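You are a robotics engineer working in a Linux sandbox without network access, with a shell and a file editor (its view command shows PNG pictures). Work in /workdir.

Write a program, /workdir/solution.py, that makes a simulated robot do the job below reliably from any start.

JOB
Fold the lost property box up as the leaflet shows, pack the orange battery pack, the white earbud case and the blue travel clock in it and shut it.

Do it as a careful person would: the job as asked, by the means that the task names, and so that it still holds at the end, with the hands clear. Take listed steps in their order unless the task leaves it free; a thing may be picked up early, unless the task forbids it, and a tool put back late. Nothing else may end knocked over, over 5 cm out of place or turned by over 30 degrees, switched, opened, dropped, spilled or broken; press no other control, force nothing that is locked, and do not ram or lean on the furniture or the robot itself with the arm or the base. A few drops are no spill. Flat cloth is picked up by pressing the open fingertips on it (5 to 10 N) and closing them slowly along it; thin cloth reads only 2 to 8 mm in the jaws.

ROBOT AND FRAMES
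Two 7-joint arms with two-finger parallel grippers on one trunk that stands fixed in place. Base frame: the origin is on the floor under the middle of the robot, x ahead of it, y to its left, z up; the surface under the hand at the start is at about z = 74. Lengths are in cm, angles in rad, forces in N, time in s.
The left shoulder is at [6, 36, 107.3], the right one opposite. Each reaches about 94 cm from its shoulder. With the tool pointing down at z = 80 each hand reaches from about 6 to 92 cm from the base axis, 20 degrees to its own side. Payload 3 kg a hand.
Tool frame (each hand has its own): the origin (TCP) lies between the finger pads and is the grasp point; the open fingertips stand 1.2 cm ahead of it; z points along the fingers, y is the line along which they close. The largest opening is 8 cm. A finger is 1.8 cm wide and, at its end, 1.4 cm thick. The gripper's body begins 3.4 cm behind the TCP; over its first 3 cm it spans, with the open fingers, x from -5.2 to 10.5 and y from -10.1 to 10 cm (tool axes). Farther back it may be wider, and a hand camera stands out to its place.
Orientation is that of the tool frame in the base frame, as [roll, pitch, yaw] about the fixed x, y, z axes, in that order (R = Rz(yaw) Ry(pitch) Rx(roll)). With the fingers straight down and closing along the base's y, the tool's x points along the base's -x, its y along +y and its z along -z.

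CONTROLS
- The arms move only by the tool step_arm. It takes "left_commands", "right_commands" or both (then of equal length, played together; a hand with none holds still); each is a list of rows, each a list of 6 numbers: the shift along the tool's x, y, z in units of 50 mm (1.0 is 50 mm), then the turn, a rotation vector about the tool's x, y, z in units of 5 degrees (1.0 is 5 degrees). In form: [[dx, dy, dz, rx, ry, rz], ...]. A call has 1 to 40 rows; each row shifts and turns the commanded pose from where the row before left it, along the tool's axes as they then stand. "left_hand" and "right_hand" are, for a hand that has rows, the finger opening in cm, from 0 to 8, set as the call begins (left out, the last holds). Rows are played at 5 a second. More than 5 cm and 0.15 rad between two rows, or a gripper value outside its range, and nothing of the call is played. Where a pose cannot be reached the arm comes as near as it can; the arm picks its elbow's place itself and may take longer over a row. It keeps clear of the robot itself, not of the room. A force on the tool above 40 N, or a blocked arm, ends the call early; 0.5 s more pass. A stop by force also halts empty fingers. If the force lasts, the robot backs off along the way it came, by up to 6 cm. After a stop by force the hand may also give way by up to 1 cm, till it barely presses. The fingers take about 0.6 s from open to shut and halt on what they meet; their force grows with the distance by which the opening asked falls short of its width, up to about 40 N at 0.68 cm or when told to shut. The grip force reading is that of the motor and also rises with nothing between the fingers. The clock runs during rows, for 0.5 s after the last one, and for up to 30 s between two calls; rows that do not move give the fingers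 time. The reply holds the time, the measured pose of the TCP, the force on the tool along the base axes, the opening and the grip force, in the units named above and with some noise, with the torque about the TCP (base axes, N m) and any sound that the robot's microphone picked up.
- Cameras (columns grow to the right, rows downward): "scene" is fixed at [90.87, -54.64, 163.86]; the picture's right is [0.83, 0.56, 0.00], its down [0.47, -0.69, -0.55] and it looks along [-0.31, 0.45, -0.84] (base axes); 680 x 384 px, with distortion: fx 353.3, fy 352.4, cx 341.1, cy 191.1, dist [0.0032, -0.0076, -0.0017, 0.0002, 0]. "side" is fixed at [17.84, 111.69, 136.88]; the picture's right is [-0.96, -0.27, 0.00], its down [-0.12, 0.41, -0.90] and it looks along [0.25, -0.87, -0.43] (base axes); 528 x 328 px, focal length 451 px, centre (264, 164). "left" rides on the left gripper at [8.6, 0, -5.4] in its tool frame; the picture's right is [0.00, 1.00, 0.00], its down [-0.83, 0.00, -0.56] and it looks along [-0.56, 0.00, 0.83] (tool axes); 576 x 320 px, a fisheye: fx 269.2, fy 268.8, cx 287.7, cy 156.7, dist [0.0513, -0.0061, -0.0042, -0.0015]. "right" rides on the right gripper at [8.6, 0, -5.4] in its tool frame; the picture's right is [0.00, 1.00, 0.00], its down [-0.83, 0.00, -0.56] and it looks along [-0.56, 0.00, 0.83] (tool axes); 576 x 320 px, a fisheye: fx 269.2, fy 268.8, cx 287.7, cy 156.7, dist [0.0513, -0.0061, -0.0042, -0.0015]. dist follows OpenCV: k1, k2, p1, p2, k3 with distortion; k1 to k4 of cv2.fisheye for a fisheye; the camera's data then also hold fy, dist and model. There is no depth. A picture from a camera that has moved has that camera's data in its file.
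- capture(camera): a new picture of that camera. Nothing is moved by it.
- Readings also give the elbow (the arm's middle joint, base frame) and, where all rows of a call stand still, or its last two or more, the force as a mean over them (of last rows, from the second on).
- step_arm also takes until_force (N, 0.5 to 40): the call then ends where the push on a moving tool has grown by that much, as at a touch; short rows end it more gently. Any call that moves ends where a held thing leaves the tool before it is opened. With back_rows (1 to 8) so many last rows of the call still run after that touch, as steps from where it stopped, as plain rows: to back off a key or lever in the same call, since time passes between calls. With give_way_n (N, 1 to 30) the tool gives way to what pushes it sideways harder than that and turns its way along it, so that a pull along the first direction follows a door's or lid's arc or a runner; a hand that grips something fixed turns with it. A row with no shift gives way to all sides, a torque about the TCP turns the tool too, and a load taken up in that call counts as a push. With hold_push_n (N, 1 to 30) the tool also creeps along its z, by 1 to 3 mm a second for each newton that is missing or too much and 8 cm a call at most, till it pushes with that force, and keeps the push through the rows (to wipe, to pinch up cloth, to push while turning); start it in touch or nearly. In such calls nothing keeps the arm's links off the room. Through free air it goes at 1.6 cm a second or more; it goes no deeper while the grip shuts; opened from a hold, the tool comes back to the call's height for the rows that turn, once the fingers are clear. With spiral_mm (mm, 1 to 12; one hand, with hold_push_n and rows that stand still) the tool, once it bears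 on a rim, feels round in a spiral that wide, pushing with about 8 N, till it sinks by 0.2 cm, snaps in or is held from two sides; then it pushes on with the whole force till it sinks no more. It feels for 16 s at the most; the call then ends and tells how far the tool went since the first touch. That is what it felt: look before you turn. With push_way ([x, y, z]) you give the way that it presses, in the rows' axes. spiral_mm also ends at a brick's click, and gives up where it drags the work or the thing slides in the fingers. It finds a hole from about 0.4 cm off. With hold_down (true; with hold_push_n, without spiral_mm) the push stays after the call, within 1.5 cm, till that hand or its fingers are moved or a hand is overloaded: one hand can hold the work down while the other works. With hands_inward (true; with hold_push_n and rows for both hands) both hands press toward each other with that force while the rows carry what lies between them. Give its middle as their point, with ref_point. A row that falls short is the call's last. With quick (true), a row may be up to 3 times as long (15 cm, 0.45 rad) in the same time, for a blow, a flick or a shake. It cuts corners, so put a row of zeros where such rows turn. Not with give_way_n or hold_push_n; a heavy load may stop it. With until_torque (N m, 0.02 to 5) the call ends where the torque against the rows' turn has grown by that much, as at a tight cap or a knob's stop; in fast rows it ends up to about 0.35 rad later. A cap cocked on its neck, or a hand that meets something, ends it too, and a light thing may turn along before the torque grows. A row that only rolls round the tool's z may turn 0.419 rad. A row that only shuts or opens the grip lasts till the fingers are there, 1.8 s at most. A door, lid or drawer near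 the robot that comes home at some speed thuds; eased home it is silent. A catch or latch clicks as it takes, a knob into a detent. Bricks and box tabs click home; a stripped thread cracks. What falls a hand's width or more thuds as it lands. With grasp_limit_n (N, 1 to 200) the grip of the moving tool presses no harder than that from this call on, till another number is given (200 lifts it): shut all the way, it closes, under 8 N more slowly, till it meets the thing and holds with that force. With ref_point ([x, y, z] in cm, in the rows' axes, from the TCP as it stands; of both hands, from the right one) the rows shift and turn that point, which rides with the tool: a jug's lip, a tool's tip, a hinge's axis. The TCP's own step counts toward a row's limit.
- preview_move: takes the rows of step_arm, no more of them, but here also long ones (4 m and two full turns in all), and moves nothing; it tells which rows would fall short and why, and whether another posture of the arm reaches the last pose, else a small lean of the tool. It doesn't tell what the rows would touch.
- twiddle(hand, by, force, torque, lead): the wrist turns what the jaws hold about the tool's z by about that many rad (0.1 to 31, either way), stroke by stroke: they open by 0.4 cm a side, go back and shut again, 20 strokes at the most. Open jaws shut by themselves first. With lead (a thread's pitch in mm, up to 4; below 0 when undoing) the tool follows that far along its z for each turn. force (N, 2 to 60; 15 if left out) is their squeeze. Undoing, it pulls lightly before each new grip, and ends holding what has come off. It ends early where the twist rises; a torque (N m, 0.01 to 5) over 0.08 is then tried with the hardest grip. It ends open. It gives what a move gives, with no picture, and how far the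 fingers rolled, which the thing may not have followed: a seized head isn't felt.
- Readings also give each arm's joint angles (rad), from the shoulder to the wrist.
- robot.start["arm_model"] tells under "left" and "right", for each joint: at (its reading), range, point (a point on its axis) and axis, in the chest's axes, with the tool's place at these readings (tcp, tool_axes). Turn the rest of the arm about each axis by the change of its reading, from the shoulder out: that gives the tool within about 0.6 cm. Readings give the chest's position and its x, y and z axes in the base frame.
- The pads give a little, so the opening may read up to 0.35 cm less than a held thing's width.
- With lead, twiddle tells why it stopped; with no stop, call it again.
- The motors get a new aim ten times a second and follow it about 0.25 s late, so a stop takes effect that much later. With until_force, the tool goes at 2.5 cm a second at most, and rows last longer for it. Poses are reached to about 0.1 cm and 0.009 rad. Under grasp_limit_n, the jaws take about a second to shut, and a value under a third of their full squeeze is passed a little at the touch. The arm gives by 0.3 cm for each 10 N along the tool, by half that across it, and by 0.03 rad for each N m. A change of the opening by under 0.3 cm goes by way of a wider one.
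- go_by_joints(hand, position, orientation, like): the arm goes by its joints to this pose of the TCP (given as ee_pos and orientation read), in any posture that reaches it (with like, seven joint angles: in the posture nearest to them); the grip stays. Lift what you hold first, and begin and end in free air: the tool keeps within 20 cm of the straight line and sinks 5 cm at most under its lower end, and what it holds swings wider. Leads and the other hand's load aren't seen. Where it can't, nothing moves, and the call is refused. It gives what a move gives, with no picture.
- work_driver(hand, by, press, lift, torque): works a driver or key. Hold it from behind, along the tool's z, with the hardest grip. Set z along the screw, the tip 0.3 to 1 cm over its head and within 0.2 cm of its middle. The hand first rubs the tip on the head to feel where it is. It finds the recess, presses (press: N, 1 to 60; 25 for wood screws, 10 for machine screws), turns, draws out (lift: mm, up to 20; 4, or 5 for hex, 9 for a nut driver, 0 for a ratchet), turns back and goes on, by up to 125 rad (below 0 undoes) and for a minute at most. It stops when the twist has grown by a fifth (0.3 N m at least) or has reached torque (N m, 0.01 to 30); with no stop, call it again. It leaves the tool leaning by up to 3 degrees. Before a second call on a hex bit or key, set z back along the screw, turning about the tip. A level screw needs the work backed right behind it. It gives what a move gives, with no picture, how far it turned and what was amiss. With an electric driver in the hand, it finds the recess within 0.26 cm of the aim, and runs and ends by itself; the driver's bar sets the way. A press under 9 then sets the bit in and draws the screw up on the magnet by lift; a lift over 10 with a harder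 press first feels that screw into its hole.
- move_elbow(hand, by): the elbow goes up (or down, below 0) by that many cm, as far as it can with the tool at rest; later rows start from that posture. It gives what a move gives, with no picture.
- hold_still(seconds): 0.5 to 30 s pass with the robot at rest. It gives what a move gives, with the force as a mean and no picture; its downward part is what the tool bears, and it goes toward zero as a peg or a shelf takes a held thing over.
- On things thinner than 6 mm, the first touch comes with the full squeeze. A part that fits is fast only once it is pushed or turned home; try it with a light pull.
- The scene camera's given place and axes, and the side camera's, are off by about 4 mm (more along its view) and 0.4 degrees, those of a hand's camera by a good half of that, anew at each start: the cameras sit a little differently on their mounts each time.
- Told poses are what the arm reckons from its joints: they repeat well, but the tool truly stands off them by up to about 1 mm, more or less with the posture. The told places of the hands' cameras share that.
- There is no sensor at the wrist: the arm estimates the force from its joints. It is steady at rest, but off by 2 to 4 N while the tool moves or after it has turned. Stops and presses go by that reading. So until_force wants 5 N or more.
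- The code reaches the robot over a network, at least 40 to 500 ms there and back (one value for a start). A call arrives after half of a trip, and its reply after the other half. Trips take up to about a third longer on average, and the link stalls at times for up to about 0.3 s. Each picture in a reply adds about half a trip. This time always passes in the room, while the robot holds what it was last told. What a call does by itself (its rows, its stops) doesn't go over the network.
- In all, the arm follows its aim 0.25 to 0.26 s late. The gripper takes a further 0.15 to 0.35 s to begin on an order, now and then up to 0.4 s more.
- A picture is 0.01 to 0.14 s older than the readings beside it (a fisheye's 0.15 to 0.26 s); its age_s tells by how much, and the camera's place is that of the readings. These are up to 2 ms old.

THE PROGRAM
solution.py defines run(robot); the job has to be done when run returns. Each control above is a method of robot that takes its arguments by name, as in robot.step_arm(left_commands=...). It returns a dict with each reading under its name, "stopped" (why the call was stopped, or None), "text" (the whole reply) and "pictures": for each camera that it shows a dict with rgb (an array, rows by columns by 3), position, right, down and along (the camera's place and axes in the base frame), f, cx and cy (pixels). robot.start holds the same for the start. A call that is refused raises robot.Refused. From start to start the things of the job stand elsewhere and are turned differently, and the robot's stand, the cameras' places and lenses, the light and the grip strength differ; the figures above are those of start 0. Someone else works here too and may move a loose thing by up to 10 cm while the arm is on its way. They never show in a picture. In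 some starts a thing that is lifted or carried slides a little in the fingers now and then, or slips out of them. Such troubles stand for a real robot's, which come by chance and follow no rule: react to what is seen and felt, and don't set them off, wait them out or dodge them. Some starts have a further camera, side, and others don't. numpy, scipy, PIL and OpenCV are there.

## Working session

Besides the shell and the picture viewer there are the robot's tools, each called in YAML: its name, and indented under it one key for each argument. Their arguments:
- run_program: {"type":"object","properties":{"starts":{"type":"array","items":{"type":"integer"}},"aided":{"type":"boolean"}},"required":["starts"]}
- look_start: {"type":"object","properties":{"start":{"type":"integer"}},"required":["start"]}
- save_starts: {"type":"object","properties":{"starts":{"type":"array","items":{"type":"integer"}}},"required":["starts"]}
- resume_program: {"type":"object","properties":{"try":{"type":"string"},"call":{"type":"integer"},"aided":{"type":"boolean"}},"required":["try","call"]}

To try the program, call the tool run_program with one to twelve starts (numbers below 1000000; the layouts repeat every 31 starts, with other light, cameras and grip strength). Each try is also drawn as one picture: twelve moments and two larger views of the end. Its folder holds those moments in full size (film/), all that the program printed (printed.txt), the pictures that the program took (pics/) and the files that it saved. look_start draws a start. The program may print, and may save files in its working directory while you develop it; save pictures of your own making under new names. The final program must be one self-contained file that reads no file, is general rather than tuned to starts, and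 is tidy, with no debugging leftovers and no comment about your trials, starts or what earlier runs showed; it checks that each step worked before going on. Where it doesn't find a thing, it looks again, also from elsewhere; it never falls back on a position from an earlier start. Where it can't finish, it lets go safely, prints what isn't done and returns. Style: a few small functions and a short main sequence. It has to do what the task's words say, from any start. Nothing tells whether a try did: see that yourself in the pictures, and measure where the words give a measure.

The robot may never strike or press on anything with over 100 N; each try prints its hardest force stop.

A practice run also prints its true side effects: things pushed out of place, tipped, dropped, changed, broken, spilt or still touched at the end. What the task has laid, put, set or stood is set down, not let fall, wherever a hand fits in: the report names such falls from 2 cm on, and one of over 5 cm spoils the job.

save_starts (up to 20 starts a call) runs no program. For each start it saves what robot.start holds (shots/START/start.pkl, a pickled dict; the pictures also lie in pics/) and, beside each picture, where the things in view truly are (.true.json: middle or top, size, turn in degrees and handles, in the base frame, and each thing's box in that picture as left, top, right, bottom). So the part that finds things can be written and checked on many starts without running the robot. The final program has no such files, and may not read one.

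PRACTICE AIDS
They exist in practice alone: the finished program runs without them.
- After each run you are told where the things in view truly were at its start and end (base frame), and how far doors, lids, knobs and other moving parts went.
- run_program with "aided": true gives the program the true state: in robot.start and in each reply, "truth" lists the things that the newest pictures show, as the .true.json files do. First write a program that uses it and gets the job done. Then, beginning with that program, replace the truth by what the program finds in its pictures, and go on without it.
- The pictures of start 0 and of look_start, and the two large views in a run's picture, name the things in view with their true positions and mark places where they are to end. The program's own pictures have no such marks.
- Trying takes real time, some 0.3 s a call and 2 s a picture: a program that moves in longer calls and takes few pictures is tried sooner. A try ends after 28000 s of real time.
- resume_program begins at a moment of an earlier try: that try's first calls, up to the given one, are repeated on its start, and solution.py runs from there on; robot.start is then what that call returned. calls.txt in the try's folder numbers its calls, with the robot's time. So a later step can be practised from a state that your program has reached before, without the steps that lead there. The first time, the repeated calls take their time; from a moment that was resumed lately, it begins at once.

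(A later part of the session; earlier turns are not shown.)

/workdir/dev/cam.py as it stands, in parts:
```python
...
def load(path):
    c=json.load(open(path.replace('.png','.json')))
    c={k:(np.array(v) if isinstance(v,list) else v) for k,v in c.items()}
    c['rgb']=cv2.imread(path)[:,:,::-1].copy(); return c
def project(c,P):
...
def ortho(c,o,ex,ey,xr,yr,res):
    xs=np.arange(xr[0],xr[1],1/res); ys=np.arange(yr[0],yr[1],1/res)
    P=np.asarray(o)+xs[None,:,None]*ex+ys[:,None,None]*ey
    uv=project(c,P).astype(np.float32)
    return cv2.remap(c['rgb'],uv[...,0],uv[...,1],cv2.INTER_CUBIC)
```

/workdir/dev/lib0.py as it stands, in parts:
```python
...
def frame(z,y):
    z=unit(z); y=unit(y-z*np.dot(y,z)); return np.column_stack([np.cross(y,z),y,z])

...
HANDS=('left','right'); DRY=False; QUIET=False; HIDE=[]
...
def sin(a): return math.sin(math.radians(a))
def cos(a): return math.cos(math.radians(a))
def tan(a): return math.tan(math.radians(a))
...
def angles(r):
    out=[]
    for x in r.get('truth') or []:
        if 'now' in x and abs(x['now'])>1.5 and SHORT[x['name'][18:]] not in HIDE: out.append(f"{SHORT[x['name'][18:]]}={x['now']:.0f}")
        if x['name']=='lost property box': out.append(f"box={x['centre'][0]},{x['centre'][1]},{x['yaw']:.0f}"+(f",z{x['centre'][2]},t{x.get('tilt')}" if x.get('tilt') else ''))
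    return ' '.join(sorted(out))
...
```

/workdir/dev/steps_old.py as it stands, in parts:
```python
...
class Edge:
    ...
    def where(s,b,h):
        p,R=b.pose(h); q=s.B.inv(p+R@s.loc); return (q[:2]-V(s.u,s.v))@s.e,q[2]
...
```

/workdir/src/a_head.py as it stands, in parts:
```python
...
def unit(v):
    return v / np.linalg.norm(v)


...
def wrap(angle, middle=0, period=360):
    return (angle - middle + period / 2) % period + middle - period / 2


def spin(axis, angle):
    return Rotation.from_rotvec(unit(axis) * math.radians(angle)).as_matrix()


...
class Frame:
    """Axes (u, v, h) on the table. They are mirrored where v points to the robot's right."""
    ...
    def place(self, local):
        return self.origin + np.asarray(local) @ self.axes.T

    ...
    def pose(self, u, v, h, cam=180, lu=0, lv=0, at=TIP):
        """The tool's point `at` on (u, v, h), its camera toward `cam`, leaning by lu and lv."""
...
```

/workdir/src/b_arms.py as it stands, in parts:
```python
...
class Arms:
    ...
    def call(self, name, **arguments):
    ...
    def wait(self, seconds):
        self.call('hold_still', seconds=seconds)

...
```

```bash
cd /workdir; cat > tmp/col.py <<'E'
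import sys,json,glob,pickle,numpy as np,cv2,math
sys.path.insert(0,'dev'); import cam
res={}
for k in range(31):
    S=pickle.load(open(f'shots/{k}/start.pkl','rb'))
    for n in ('left','right'):
        t=json.load(open(glob.glob(f'shots/{k}/pics/*{n}.true.json')[0])); t=t if isinstance(t,list) else t['things']
        T={x['name']:x for x in t}; c=S['pictures'][n]; im=np.log(cv2.GaussianBlur(c['rgb'].astype(np.float32),(0,0),1)+4)
        def at(P):
            u,v=cam.project(c,np.array(P,float))
            return im[int(v),int(u)] if 20<u<556 and 5<v<205 else None
        w=(im[...,0]-im[...,2])[10:200,100:476]; lo,hi=np.percentile(w,[10,25]); tab=im[10:200,100:476][(w>lo)&(w<hi)].mean(0)
        f=lambda x:np.r_[(x-tab)[0]-(x-tab)[2],(x-tab)[0]-(x-tab)[1],(x-tab).mean()]
        res.setdefault('table abs',[]).append(np.r_[tab[0]-tab[2],tab[0]-tab[1],np.exp(tab.mean())])
        for name,off in (('lost property box',0),('orange battery pack',1.4),('white earbud case',0),('blue travel clock',2.0)):
            if name in T:
                x=T[name]; a=math.radians(x['yaw']); p=np.array(x['centre'])+[-math.sin(a)*off,math.cos(a)*off,x['size'][2]/2]
                q=at(p)
                if q is not None: res.setdefault(name,[]).append(f(q))
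np.set_printoptions(precision=2,suppress=True)
for n,v in res.items(): v=np.array(v); print(n,len(v),*np.percentile(v,[0,10,50,90,100],axis=0))
# outline of the blank
ims=[]
for f in ('003','008'):
    c=cam.load(f'runs/003_start0/pics/{f}_left.png'); a=math.radians(102); ev=np.array([math.cos(a),math.sin(a),0]); eu=np.cross(ev,[0,0,1])
    o=cam.ortho(c,[49.7,7.9,74.2],ev,eu,(-36,21),(-16.5,0),24)
    o=np.clip(o*1.4,0,255).astype(np.uint8)[:,:,::-1].copy()
    for v in range(-35,21):
        for u in range(-16,0): cv2.circle(o,(int((v+36)*24),int((u+16.5)*24)),2 if (u%5==0 and v%5==0) else 0,(0,0,255),-1)
    ims.append(o)
cv2.imwrite('tmp/a.png',np.vstack(ims))
E
python3 tmp/col.py
```

```text
table abs 62 [-0.13 -0.08 78.07] [-0.04 -0.04 90.63] [  0.04   0.01 108.65] [  0.12   0.05 130.12] [  0.22   0.11 150.44]
lost property box 60 [ 0.48  0.19 -0.24] [ 0.49  0.19 -0.14] [ 0.5   0.2  -0.02] [0.52 0.21 0.08] [0.52 0.22 0.2 ]
blue travel clock 33 [-1.16 -0.61 -0.39] [-1.04 -0.51 -0.34] [-0.76 -0.33 -0.22] [-0.47 -0.18  0.03] [-0.32 -0.1   0.27]
white earbud case 32 [0.06 0.02 0.23] [0.06 0.03 0.34] [0.08 0.03 0.45] [0.09 0.04 0.56] [0.12 0.04 0.69]
orange battery pack 34 [ 0.48  0.26 -0.69] [ 0.91  0.45 -0.45] [ 1.44  0.59 -0.25] [ 1.58  0.62 -0.17] [ 1.65  0.64 -0.03]
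```

View /workdir/tmp/a.png

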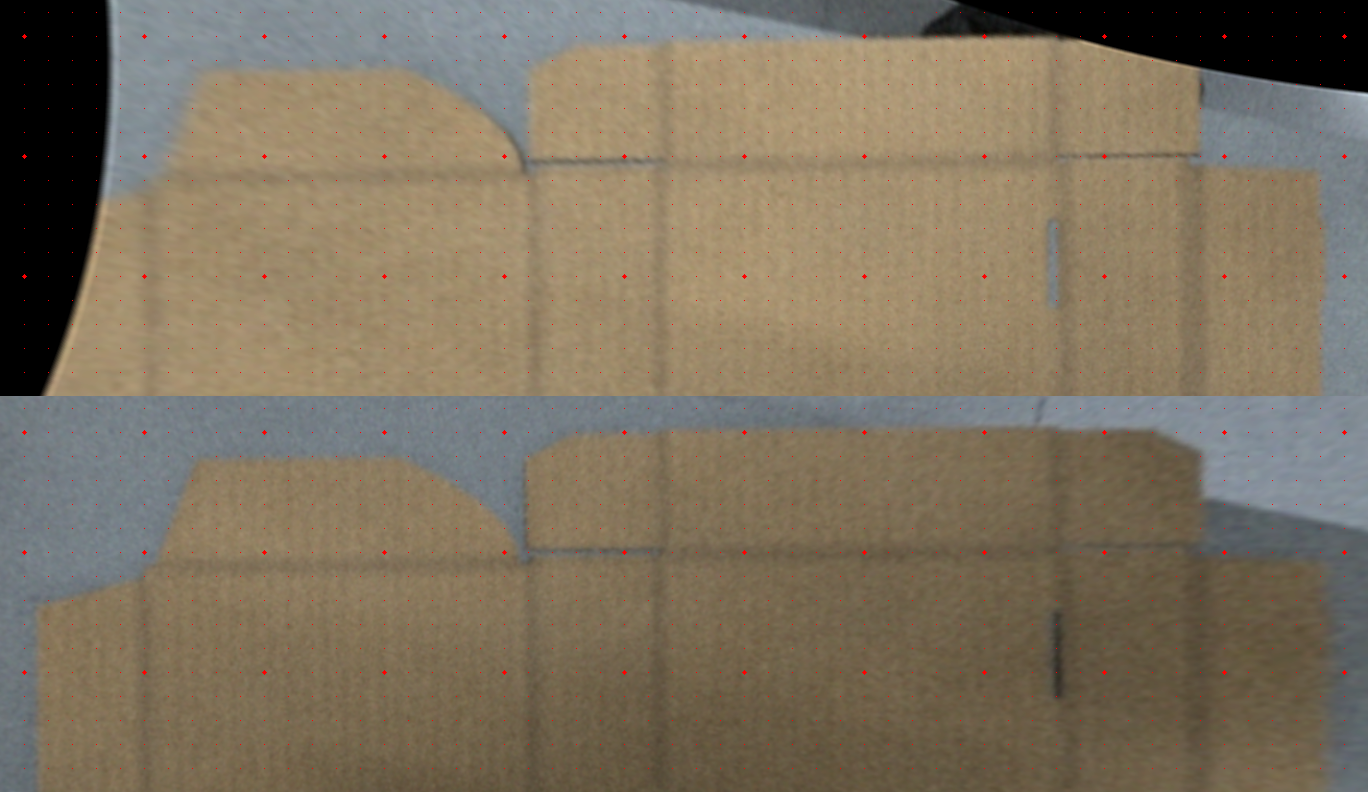

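```bash
cd /workdir; cat > src/c_see.py <<'E'


# ---------------------------------------------------------------- the shape of the box

def strip(half, v0, v1, half1=None):
    return [(-half, v0), (half, v0), (half1 or half, v1), (-(half1 or half), v1)]


def make_panels():
    """Each panel's parent, a point of its crease, its outward way and its outline, lying flat."""
    panels = {
        'floor': (None, (0, 0), (0, 1), strip(HALF_U, -HALF_V, HALF_V)),
        'front wall': ('floor', (0, HALF_V), (0, 1), strip(9.5, HALF_V, 13.65)),
        'wall top': ('front wall', (0, 13.65), (0, 1), strip(9.1, 13.65, 14.13)),
        'inner wall': ('wall top', (0, 14.13), (0, 1), strip(9.1, 14.13, 19.1)),
        'back wall': ('floor', (0, -HALF_V), (0, -1), strip(9.5, -HALF_V, -13.68)),
        'lid': ('back wall', (0, -13.68), (0, -1), strip(WING_U, -13.68, -29.88)),
        'flap': ('lid', (0, -29.88), (0, -1), strip(8.7, -29.88, -34.4, 7.6)),
    }
    wing = [(9.2, -14.2), (10.9, -15.0), (12.4, -16.7), (13.7, -19.1), (13.7, -27.8), (9.2, -29.4)]
    ear = [(9.75, 8.23), (14.7, 8.23), (14.7, 12.2), (13.7, 14.1), (9.75, 14.1)]
    for s, side in SIDES.items():
        wall = [(9.6, -8.23), (14.8, -8.23), (14.8, 8.23), (9.6, 8.23)]
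        panels[f'{side} side'] = ('floor', (s * HALF_U, 0), (s, 0), [(s * u, v) for u, v in wall])
        panels[f'{side} wing'] = ('lid', (s * WING_U, 0), (s, 0), [(s * u, v) for u, v in wing])
        for e, end in ENDS.items():
            panels[f'{side} {end} ear'] = (f'{side} side', (0, e * 8.23), (0, e), [(s * u, e * v) for u, v in ear])
    return panels


def rim(corners):
    """Points along an outline in the middle of the card's thickness, and the outline's way there."""
    points, ways = [], []
    for a, b in zip(corners, corners[1:] + corners[:1]):
        a, b = vec(*a, 0.1), vec(*b, 0.1)
        n = max(1, round(np.linalg.norm(b - a) / 0.7))
        points += [a + (b - a) * k / n for k in range(n)]
        ways += [unit(b - a) * (k > 0) for k in range(n)]
    return np.array(points), np.array(ways)


SIDES, ENDS = {-1: 'near', 1: 'far'}, {-1: 'back', 1: 'front'}
PANELS = make_panels()
RIMS = {name: rim(panel[3]) for name, panel in PANELS.items()}


def folded(angles):
    """Each panel's rim points, rim ways and normal in (u, v, h) with the creases at these angles."""
    moves, shapes = {None: (np.eye(3), np.zeros(3))}, {}
    for name, (parent, spot, outward, _) in PANELS.items():
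        R, pivot = spin(np.cross(vec(*outward, 0), Z), angles.get(name, 0)), vec(*spot, 0.1)
        P, shift = moves[parent]
        R, shift = moves[name] = P @ R, shift + P @ (pivot - R @ pivot)
        shapes[name] = RIMS[name][0] @ R.T + shift, RIMS[name][1] @ R.T, R[:, 2]
    return shapes


# ---------------------------------------------------------------- pictures

def sample(image, pixels):
    grid = np.atleast_2d(pixels[..., 0]).astype(np.float32), np.atleast_2d(pixels[..., 1]).astype(np.float32)
    out = cv2.remap(image, *grid, cv2.INTER_LINEAR)
    return out.reshape(pixels.shape[:-1] + image.shape[2:])


class View:
    """A picture with its camera. Colours are told as ratios to the colour of the table."""

    def __init__(self, picture, offset=(0,) * 6, tool=None, opening=8.0):
        self.data, self.offset = picture, np.array(offset, float)
        self.axes = np.column_stack([picture[key] for key in ('right', 'down', 'along')])
        self.rgb = picture['rgb'].astype(np.float32) + 3
        self.usable = np.zeros(self.rgb.shape[:2], np.float32)
        self.usable[2:-2, 2:-2] = self.rgb[2:-2, 2:-2].max(2) > 10
        if tool is not None:
            self.hide_gripper(tool, opening)
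        smooth = cv2.GaussianBlur(self.rgb, (0, 0), 0.9)
        ratio = np.log(smooth / self.table_colour(smooth))
        self.rgb /= self.table_colour(smooth)
        self.warm, self.red = ratio[..., 0] - ratio[..., 2], ratio[..., 0] - ratio[..., 1]
        self.light = ratio.mean(2)
        self.card = np.clip((self.warm - 0.12) / 0.26, 0, 1) * (self.warm < 0.95)

    def hide_gripper(self, tool, opening):
        for s in (-1, 1):
            finger = [(x, s * (opening / 2 + y), z) for x in (-1.3, 1.3) for z, out in ((1.5, 1.9), (-3.4, 3.4)) for y in (-0.3, out)]
            body = [(x, s * y, -3.2) for x in (-3, 2.6) for y in np.linspace(0, 10.5, 8)]
            for part in (finger, body):
                pixels = self.project(tool[0] + np.array(part) @ tool[1].T, np.zeros(6), 1.7)
                cv2.fillConvexPoly(self.usable, cv2.convexHull(pixels.astype(np.int32)), 0)

    def table_colour(self, smooth):
        pixels = self.project(level_grid((42, 84), (-60, 60), 0, 0.7)).reshape(-1, 2)
        colours = sample(smooth, pixels)[sample(self.usable, pixels) > 0.99]
        if len(colours) < 50:
            colours = smooth[self.usable > 0]
        warm = np.log(colours[:, 0] / colours[:, 2])
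        plain = colours[abs(warm - np.percentile(warm, 15)) < 0.1]
        return np.median(plain / plain.mean(1, keepdims=True), 0) * np.median(plain)

    def project(self, points, offset=None, widest=1.15):
        offset = self.offset if offset is None else offset
        local = ((points - self.data['position']) @ self.axes - offset[:3]) @ Rotation.from_rotvec(offset[3:], degrees=True).as_matrix()
        radius = np.hypot(local[..., 0], local[..., 1]) + 1e-9
        t = np.arctan2(radius, local[..., 2])
        k = np.r_[self.data.get('dist', []), np.zeros(5)]
        if self.data.get('model') == 'fisheye':
            bent = np.minimum(t, 1.2)
            out = t * (1 + sum(k[i] * bent ** (2 * i + 2) for i in range(4)))
        else:
            out = np.tan(np.minimum(t, widest))
            out = out * (1 + k[0] * np.minimum(out, 1.4) ** 2 + k[1] * np.minimum(out, 1.4) ** 4)
        scale = np.where(t < widest, out, 3.0) / radius
        focal = vec(self.data['f'], self.data.get('fy', self.data['f']))
        return local[..., :2] * scale[..., None] * focal + vec(self.data['cx'], self.data['cy'])

    def flat(self, image, grid):
        """The image as it falls on a grid of points, and where it is seen at all."""
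        pixels = self.project(grid)
        return sample(image, pixels), sample(self.usable, pixels) > 0.99

    def silhouette(self, box, shapes):
        mask = np.zeros(self.usable.shape, np.uint8)
        for points, _, _ in shapes.values():
            cv2.fillPoly(mask, [np.round(self.project(box.place(points)) * 16).astype(np.int32)], 255, cv2.LINE_AA, 4)
        return mask.astype(np.float32) / 255


def level_grid(xs, ys, height, density):
    """Points on a level plane; rows run with x and columns with y."""
    x, y = np.meshgrid(*(np.arange(a, b, 1 / density) for a, b in (xs, ys)), indexing='ij')
    return np.dstack([x, y, np.full_like(x, TABLE + height)])


def take(arms, hand, offset):
    arms.wait(0.5)
    picture = arms.call('capture', camera=hand)['pictures'][hand]
    return View(picture, offset, arms.pose(hand), arms.width(hand))


def camera_over(frame, u, v, h, pitch=15, cam=180):
    return frame.pose(u, v, h, cam, -pitch * cos(cam), -pitch * sin(cam), CAMERA)


# ---------------------------------------------------------------- finding the table

def contrast(view, grid, axis):
    colour, seen = view.flat(cv2.GaussianBlur(view.rgb, (0, 0), 1), grid)
    colour, seen = np.moveaxis(np.log(colour + 0.05), axis, 0), np.moveaxis(seen, axis, 0)
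    return colour[4:] - colour[:-4], seen[4:] & seen[:-4]


def find_edge(views):
    """The x of the table's near edge: the line on the table's plane that all views agree on."""
    grid, total = level_grid((25, 70), (-55, 55), 0, 4), 0
    for view in views:
        change, seen = contrast(view, grid, 0)
        total = total + (np.minimum(np.linalg.norm(change, axis=2), 0.25) * seen).mean(1)
    return grid[2 + total.argmax(), 0, 0]


def find_end(view, side, edge):
    """The y of the table's end on one side: the first long straight line on the way out."""
    grid = level_grid((edge + 2, edge + 34), (40, 90), 0, 4) * vec(1, side, 1)
    change, seen = contrast(view, grid, 1)
    for row, (line, valid) in enumerate(zip(change, seen)):
        if valid.mean() < 0.3 or np.linalg.norm(np.median(line[valid], 0)) > 0.07:
            return grid[0, row + 2, 1]
    return grid[0, -1, 1]


# ---------------------------------------------------------------- finding the box

def footprint(box, shapes, grid):
    mask = np.zeros(grid.shape[:2], np.uint8)
    cell = grid[1, 0, 0] - grid[0, 0, 0]
    for points, _, _ in shapes.values():
        cells = (box.place(points) - grid[0, 0])[:, 1::-1] / cell
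        cv2.fillPoly(mask, [np.round(cells * 16).astype(np.int32)], 1, cv2.LINE_8, 4)
    return mask


def search_box(views, angles, courses):
    """The place and course at which the box's outline best covers the card seen from above."""
    grid = level_grid((-10, 140), (-105, 105), 0.2, 1.5)
    votes, count = 0, 0
    for view in views:
        card, seen = view.flat(view.card, grid)
        votes, count = votes + (2 * card - 1) * seen, count + seen
    votes = (votes / np.maximum(count, 1)).astype(np.float32)
    window, shapes, best = level_grid((-40, 40), (-40, 40), 0, 1.5), folded(angles), (-np.inf, None)
    for course in courses:
        inside = footprint(Frame((0, 0), course), shapes, window)
        template = 2.0 * inside - cv2.dilate(inside, np.ones((7, 7), np.uint8))
        _, score, _, (column, row) = cv2.minMaxLoc(cv2.matchTemplate(votes, template.astype(np.float32), cv2.TM_CCORR))
        if score > best[0]:
            best = score, Frame(grid[row, column] - window[0, 0], course)
    return best[1]


def match_rim(view, box, shapes, trusted, span):
    """Pairs points of the box's outline with the card's edge, sought within `span` pixels."""
    points, ways = (np.vstack([shapes[name][i] for name in trusted]) for i in (0, 1))
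    normals = np.vstack([np.tile(shapes[name][2], (len(shapes[name][0]), 1)) for name in trusted])
    pixels = view.project(box.place(points))
    along = view.project(box.place(points + ways * 0.2)) - pixels
    length = np.linalg.norm(along, axis=1)
    out = along[:, ::-1] * vec(1, -1) / (length[:, None] + 1e-9)
    mask = view.silhouette(box, shapes)
    sense = sample(mask, pixels - 3.5 * out) - sample(mask, pixels + 3.5 * out)
    out *= np.sign(sense)[:, None]
    face = ((view.project(box.place(points + normals * 0.1)) - pixels) * out).sum(1)
    points = points + normals * 0.1 * np.sign(face)[:, None]
    keep = (abs(sense) > 0.95) & (length > 0.4) & (sample(view.usable, pixels) > 0.99)
    points, pixels, out = points[keep], pixels[keep], out[keep]
    if not keep.any():
        return points, pixels, out, 0
    steps = np.arange(-span - 5, span + 5.1, 0.5)
    lines = pixels[:, None] + steps[:, None] * out[:, None]
    card, seen = sample(view.card, lines), sample(view.usable, lines)
    brown = sample(view.rgb[..., 0] - view.rgb[..., 2], lines)
    drop = cv2.filter2D(card, -1, np.r_[np.ones(7), 0, -np.ones(7)][None] / 7)
    at = 10 + (drop - 0.01 * abs(steps))[:, 10:-10].argmax(1)
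    each = np.arange(len(at))
    around = (each[:, None], at[:, None] + np.arange(-9, 10))
    inner, outer = brown[around][:, :4].mean(1), brown[around][:, -4:].mean(1)
    shift = steps[at] + 5.5 * ((brown[around][:, 4:-4].mean(1) - outer) / np.maximum(inner - outer, 0.05) - 0.5)
    found = (drop[each, at] > 0.55) & (seen[around].min(1) > 0.99)
    return points[found], (pixels + shift[:, None] * out)[found], out[found], len(at)


def fit_box(views, box, angles, trusted, calibrate=False):
    """Refines the box's place, and with `calibrate` the seat of the views' camera on its mount.

    Returns the box and the share of its outline that was found where it should be.
    """
    shapes = folded(angles)
    for span in (20, 10, 4, 3):
        matches = [match_rim(view, box, shapes, trusted, span) for view in views]
        if sum(len(match[0]) for match in matches) < 15:
            return box, 0.0

        def errors(x):
            moved = Frame(box.origin[:2] + x[:2], box.course + x[2])
            offset = x[3:] if calibrate else None
            return np.concatenate([((view.project(moved.place(points), offset) - edges) * out).sum(1)
                                   for view, (points, edges, out, _) in zip(views, matches)])

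        def with_prior(x):
            return np.r_[errors(x), x[:3] * 0.05, x[3:] * 2]

        start = np.r_[np.zeros(3), views[0].offset if calibrate else []]
        x = least_squares(with_prior, start, loss='cauchy', f_scale=span / 4, diff_step=None).x
        share = (abs(errors(x)) < 2).sum() / sum(match[3] for match in matches)
        box = Frame(box.origin[:2] + x[:2], box.course + x[2])
        for view in views if calibrate else ():
            view.offset = x[3:]
    return box, share


def panel_angle(view, box, angles, name, candidates):
    """The angle of one crease at which the box's silhouette is most like the card in the picture."""
    misfit = np.array([(abs(view.silhouette(box, folded({**angles, name: angle})) - view.card) * view.usable).sum()
                       for angle in candidates])
    return float(candidates[np.flatnonzero(misfit < misfit.min() + 4)[0]])


# ---------------------------------------------------------------- finding the things

def thing_colour(view, name):
    if 'orange' in name:
        return (view.warm > 0.85) & (view.red > 0.33)
    if 'blue' in name:
        return view.warm < -0.28
    plain = (abs(view.warm) < 0.2) * view.usable
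    level = cv2.blur(view.light * plain, (151, 151)) / (cv2.blur(plain, (151, 151)) + 1e-3)
    return (view.light - level > 0.17) & (view.warm > -0.12) & (view.warm < 0.26)


def find_thing(view, name, xs, ys, floor=0.0):
    """The best match for the thing within the bounds: (misfit, middle, course of its length)."""
    length, width, height = THINGS[name]
    colour = cv2.morphologyEx(thing_colour(view, name).astype(np.uint8), cv2.MORPH_OPEN, np.ones((3, 3), np.uint8))
    colour = cv2.morphologyEx(colour, cv2.MORPH_CLOSE, np.ones((5, 5), np.uint8))
    top, foot = level_grid(xs, ys, floor + height - 0.25, 5), level_grid(xs, ys, floor + 0.35, 5)
    found = []
    for contour in cv2.findContours(colour, cv2.RETR_EXTERNAL, cv2.CHAIN_APPROX_SIMPLE)[0]:
        if not 100 < cv2.contourArea(cv2.convexHull(contour)) < 40000:
            continue
        blob = cv2.fillConvexPoly(np.zeros(colour.shape, np.float32), cv2.convexHull(contour), 1)
        cells = np.argwhere((view.flat(blob, top)[0] > 0.5) & (view.flat(blob, foot)[0] > 0.5)).astype(np.float32)
        if len(cells) < 150:
            continue
        middle, size, angle = cv2.minAreaRect(cells)
        ring = (cv2.dilate(blob, np.ones((15, 15))) - cv2.dilate(blob, np.ones((7, 7)))) * view.usable > 0
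        misfit = abs(max(size) / 5 - length) + abs(min(size) / 5 - width)
        misfit += 6 * colour[ring].mean() + 4 * max(0, 0.9 - len(cells) / (size[0] * size[1] + 1))
        misfit += 20 * (1 - view.usable[cv2.dilate(blob, np.ones((5, 5))) > 0].mean())
        found.append((misfit, top[0, 0] * vec(1, 1, 0) + vec(middle[0] / 5, middle[1] / 5, TABLE), angle + 90 * (size[0] < size[1])))
    return min(found, key=lambda match: match[0], default=(np.inf, None, None))
E
cat > tmp/t1.py <<'E'
import sys,json,glob,pickle,time
exec(''.join(open(f'src/{n}.py').read() for n in ('a_head','b_arms','c_see')))
np.set_printoptions(precision=2,suppress=True,linewidth=200)
for k in map(int,sys.argv[1:]):
    S=pickle.load(open(f'shots/{k}/start.pkl','rb')); T={}
    for f in glob.glob(f'shots/{k}/pics/*.true.json'):
        t=json.load(open(f)); t=t if isinstance(t,list) else t['things']; T.update({x['name']:x for x in t})
    t0=time.time()
    hv=[View(S['pictures'][h],tool=(vec(*S[h+'_ee_pos']),Rotation.from_euler('xyz',S[h+'_orientation']).as_matrix())) for h in HANDS]
    fixed=[View(S['pictures'][h]) for h in ('scene','side')]
    edge=find_edge(hv+fixed[:1])
    res=[fit_box(hv,search_box(hv,{},np.arange(-48,49,4)+c),{},list(PANELS)) for c in (90,270)]
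    box,sh=max(res,key=lambda r:r[1]); b=T['lost property box']
    out=f"{k} e={edge:.1f} ends={find_end(hv[0],1,edge):.0f},{find_end(hv[1],-1,edge):.0f} d={box.origin[:2]-b['centre'][:2]} {wrap(box.course-b['yaw']+90):.1f} sh={res[0][1]:.2f},{res[1][1]:.2f}"
    for n in THINGS:
        m,p,a=min((find_thing(v,n,(edge-2,edge+50),(-75,80)) for v in hv),key=lambda r:r[0])
        out+=f" | {n[0]} {m:.1f}"+(f" {np.linalg.norm(p[:2]-T[n]['centre'][:2]):.1f} {wrap(a-T[n]['yaw'],0,90):.0f}" if p is not None and n in T else '')
    print(out,f'{time.time()-t0:.1f}s')
E
nproc; python3 tmp/t1.py $(seq 0 30)
```

```text
2
0 e=65.5 ends=40,-64 d=[-0.22 -0.11] 0.7 sh=0.64,0.41 | o inf | w 18.8 32.0 -41 | b 3.4 1.0 23 1.2s
1 e=49.0 ends=64,-65 d=[-0.12  0.04] 0.2 sh=0.52,0.35 | o 0.2 0.3 0 | w 0.7 0.2 -2 | b 0.5 0.2 1 0.9s
2 e=45.2 ends=69,-59 d=[-0.05 -0.02] 0.1 sh=0.88,0.40 | o 0.4 0.4 0 | w 1.4 2.0 0 | b 0.4 0.3 2 1.1s
3 e=35.2 ends=74,-54 d=[-0.14  0.16] 0.4 sh=0.97,0.43 | o 0.4 0.5 2 | w 2.6 0.9 -2 | b 1.0 0.3 1 1.3s
4 e=44.8 ends=64,-64 d=[ 0.14 -0.2 ] -0.1 sh=0.90,0.40 | o 0.4 0.3 -2 | w 0.7 0.2 1 | b 0.6 0.3 -3 1.6s
5 e=44.8 ends=69,-60 d=[-0.08  0.16] 0.1 sh=0.89,0.39 | o 0.3 0.1 -1 | w 0.8 0.3 0 | b 0.2 0.2 -2 1.2s
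6 e=45.0 ends=59,-41 d=[-0.33  0.07] -0.2 sh=0.96,0.53 | o 2.9 0.4 0 | w nan 85.4 -1 | b 0.4 0.4 1 1.3s
7 e=45.2 ends=69,-59 d=[-0.06 -0.23] -0.2 sh=0.97,0.48 | o 0.3 0.3 -1 | w 2.1 2.2 -3 | b 0.7 0.3 -1 1.4s
8 e=40.2 ends=74,-54 d=[-0.01 -0.19] 0.5 sh=0.89,0.37 | o 0.1 0.2 -0 | w 1.0 0.4 2 | b 0.6 0.5 0 1.1s
9 e=45.5 ends=68,-59 d=[0.32 0.12] 0.3 sh=0.92,0.39 | o 0.3 0.2 -2 | w 1.0 0.8 4 | b 0.6 0.2 1 1.5s
10 e=40.0 ends=65,-65 d=[-0.67  0.23] 0.3 sh=0.68,0.34 | o 0.4 0.2 0 | w 0.8 0.0 0 | b 0.8 0.7 -0 0.9s
11 e=45.0 ends=74,-54 d=[-0.33  0.11] 0.0 sh=0.96,0.40 | o 0.3 0.3 0 | w 0.9 0.3 -0 | b 0.4 0.4 2 1.7s
12 e=45.0 ends=69,-60 d=[ 0.03 -0.22] -0.2 sh=0.46,0.84 | o 0.3 0.2 1 | w 4.9 1.3 -3 | b 0.6 0.3 -1 1.1s
13 e=45.2 ends=74,-55 d=[ 0.19 -0.1 ] -0.4 sh=0.90,0.45 | o 0.3 0.1 -0 | w 1.1 1.9 -0 | b 0.5 0.4 0 1.3s
14 e=40.2 ends=59,-69 d=[-0.22 -0.07] -0.2 sh=0.93,0.43 | o 0.5 0.2 1 | w 1.2 0.0 3 | b 0.5 0.1 -2 1.2s
15 e=45.2 ends=60,-69 d=[-0.09 -0.12] -0.3 sh=0.97,0.49 | o 0.3 0.1 0 | w 0.9 0.2 -1 | b 1.7 0.7 -4 1.4s
16 e=50.0 ends=79,-50 d=[ 0.23 -0.17] -0.1 sh=0.81,0.41 | o 0.5 0.4 1 | w 0.7 1.6 4 | b 0.6 0.4 -1 1.5s
17 e=40.2 ends=42,-48 d=[-0.03  0.61] 0.3 sh=0.73,0.39 | o 0.4 0.5 0 | w 1.2 0.2 -1 | b 0.6 0.7 0 1.2s
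18 e=53.0 ends=64,-65 d=[0.19 0.1 ] 0.5 sh=0.93,0.45 | o 0.1 0.1 0 | w 1.2 1.2 3 | b 0.4 0.2 1 1.2s
19 e=39.5 ends=79,-49 d=[-0.04 -0.09] 0.3 sh=0.96,0.42 | o 0.5 0.4 1 | w 0.5 0.1 0 | b 0.4 0.1 1 1.4s
20 e=49.8 ends=64,-64 d=[-0.27 -0.13] -0.5 sh=0.94,0.46 | o 0.5 0.4 -1 | w 1.2 0.4 3 | b 0.4 0.3 0 1.2s
21 e=44.5 ends=70,-59 d=[-0.14  0.3 ] -0.1 sh=0.94,0.47 | o 0.0 0.3 -0 | w 1.4 0.3 -5 | b 0.3 0.4 0 1.1s
22 e=40.5 ends=59,-70 d=[ 0.19 -0.03] 0.1 sh=0.88,0.43 | o 0.6 0.4 3 | w 1.2 1.2 -4 | b 0.5 0.1 -0 1.2s
23 e=49.8 ends=64,-65 d=[-0.32  0.16] 0.5 sh=0.67,0.37 | o 0.3 0.8 -0 | w 1.7 27.9 -23 | b 0.6 0.2 -1 1.3s
24 e=40.0 ends=74,-54 d=[-0.13  0.01] -0.5 sh=0.95,0.44 | o 0.4 0.3 -1 | w 1.1 0.1 3 | b 0.4 0.2 -1 1.3s
25 e=50.2 ends=69,-60 d=[-0.2  0.2] -0.2 sh=0.95,0.36 | o 0.5 0.2 1 | w 0.4 0.3 1 | b 0.5 0.3 -2 1.6s
26 e=45.2 ends=59,-70 d=[-0.03 -0.19] 0.3 sh=0.40,0.96 | o 0.4 0.0 0 | w 1.3 0.4 0 | b 0.6 0.1 -1 1.4s
27 e=50.0 ends=79,-49 d=[-0.03  0.18] 0.1 sh=0.98,0.45 | o 0.4 0.9 1 | w 1.6 0.3 -2 | b 0.7 0.3 -1 1.5s
28 e=40.2 ends=68,-59 d=[ 0.11 -0.02] -0.3 sh=0.89,0.42 | o 0.3 0.1 -0 | w 0.5 0.3 -2 | b 0.2 0.4 -1 1.0s
29 e=40.5 ends=59,-70 d=[ 0.27 -0.09] 0.3 sh=0.84,0.43 | o 0.1 0.5 0 | w 0.8 2.7 8 | b 6.5 2.2 37 1.9s
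30 e=66.8 ends=74,-54 d=[-0.88  0.12] 0.2 sh=0.69,0.51 | o inf | w 1.4 0.7 0 | b nan 28.0 -36 1.0s<string>:532: RuntimeWarning: Mean of empty slice.
numpy/_core/_methods.py:144: RuntimeWarning: invalid value encountered in scalar divide
  ret = ret.dtype.type(ret / rcount)
```

```bash
cd /workdir; ls; ls src dev tmp | head -100; wc -l src/*
```

```text
dev
pics
runs
shots
solution.py
src
start0
tmp
dev:
cam.py
d.sh
dry.py
e1.py
e1_front.py
e1_lid.py
lib0.py
mont.py
search.py
steps.py
steps_old.py

src:
a_head.py
b_arms.py
c_see.py
d_steps.py

tmp:
a.png
all0.png
all1.png
all2.png
b.png
c.py
col.py
d1.txt
d2.txt
lay.py
lay2.py
m.py
s0_left.png
s0_right.png
s0_scene.png
s0_side.png
s1.py
t1.py
  116 src/a_head.py
  119 src/b_arms.py
  300 src/c_see.py
  339 src/d_steps.py
  874 total
```

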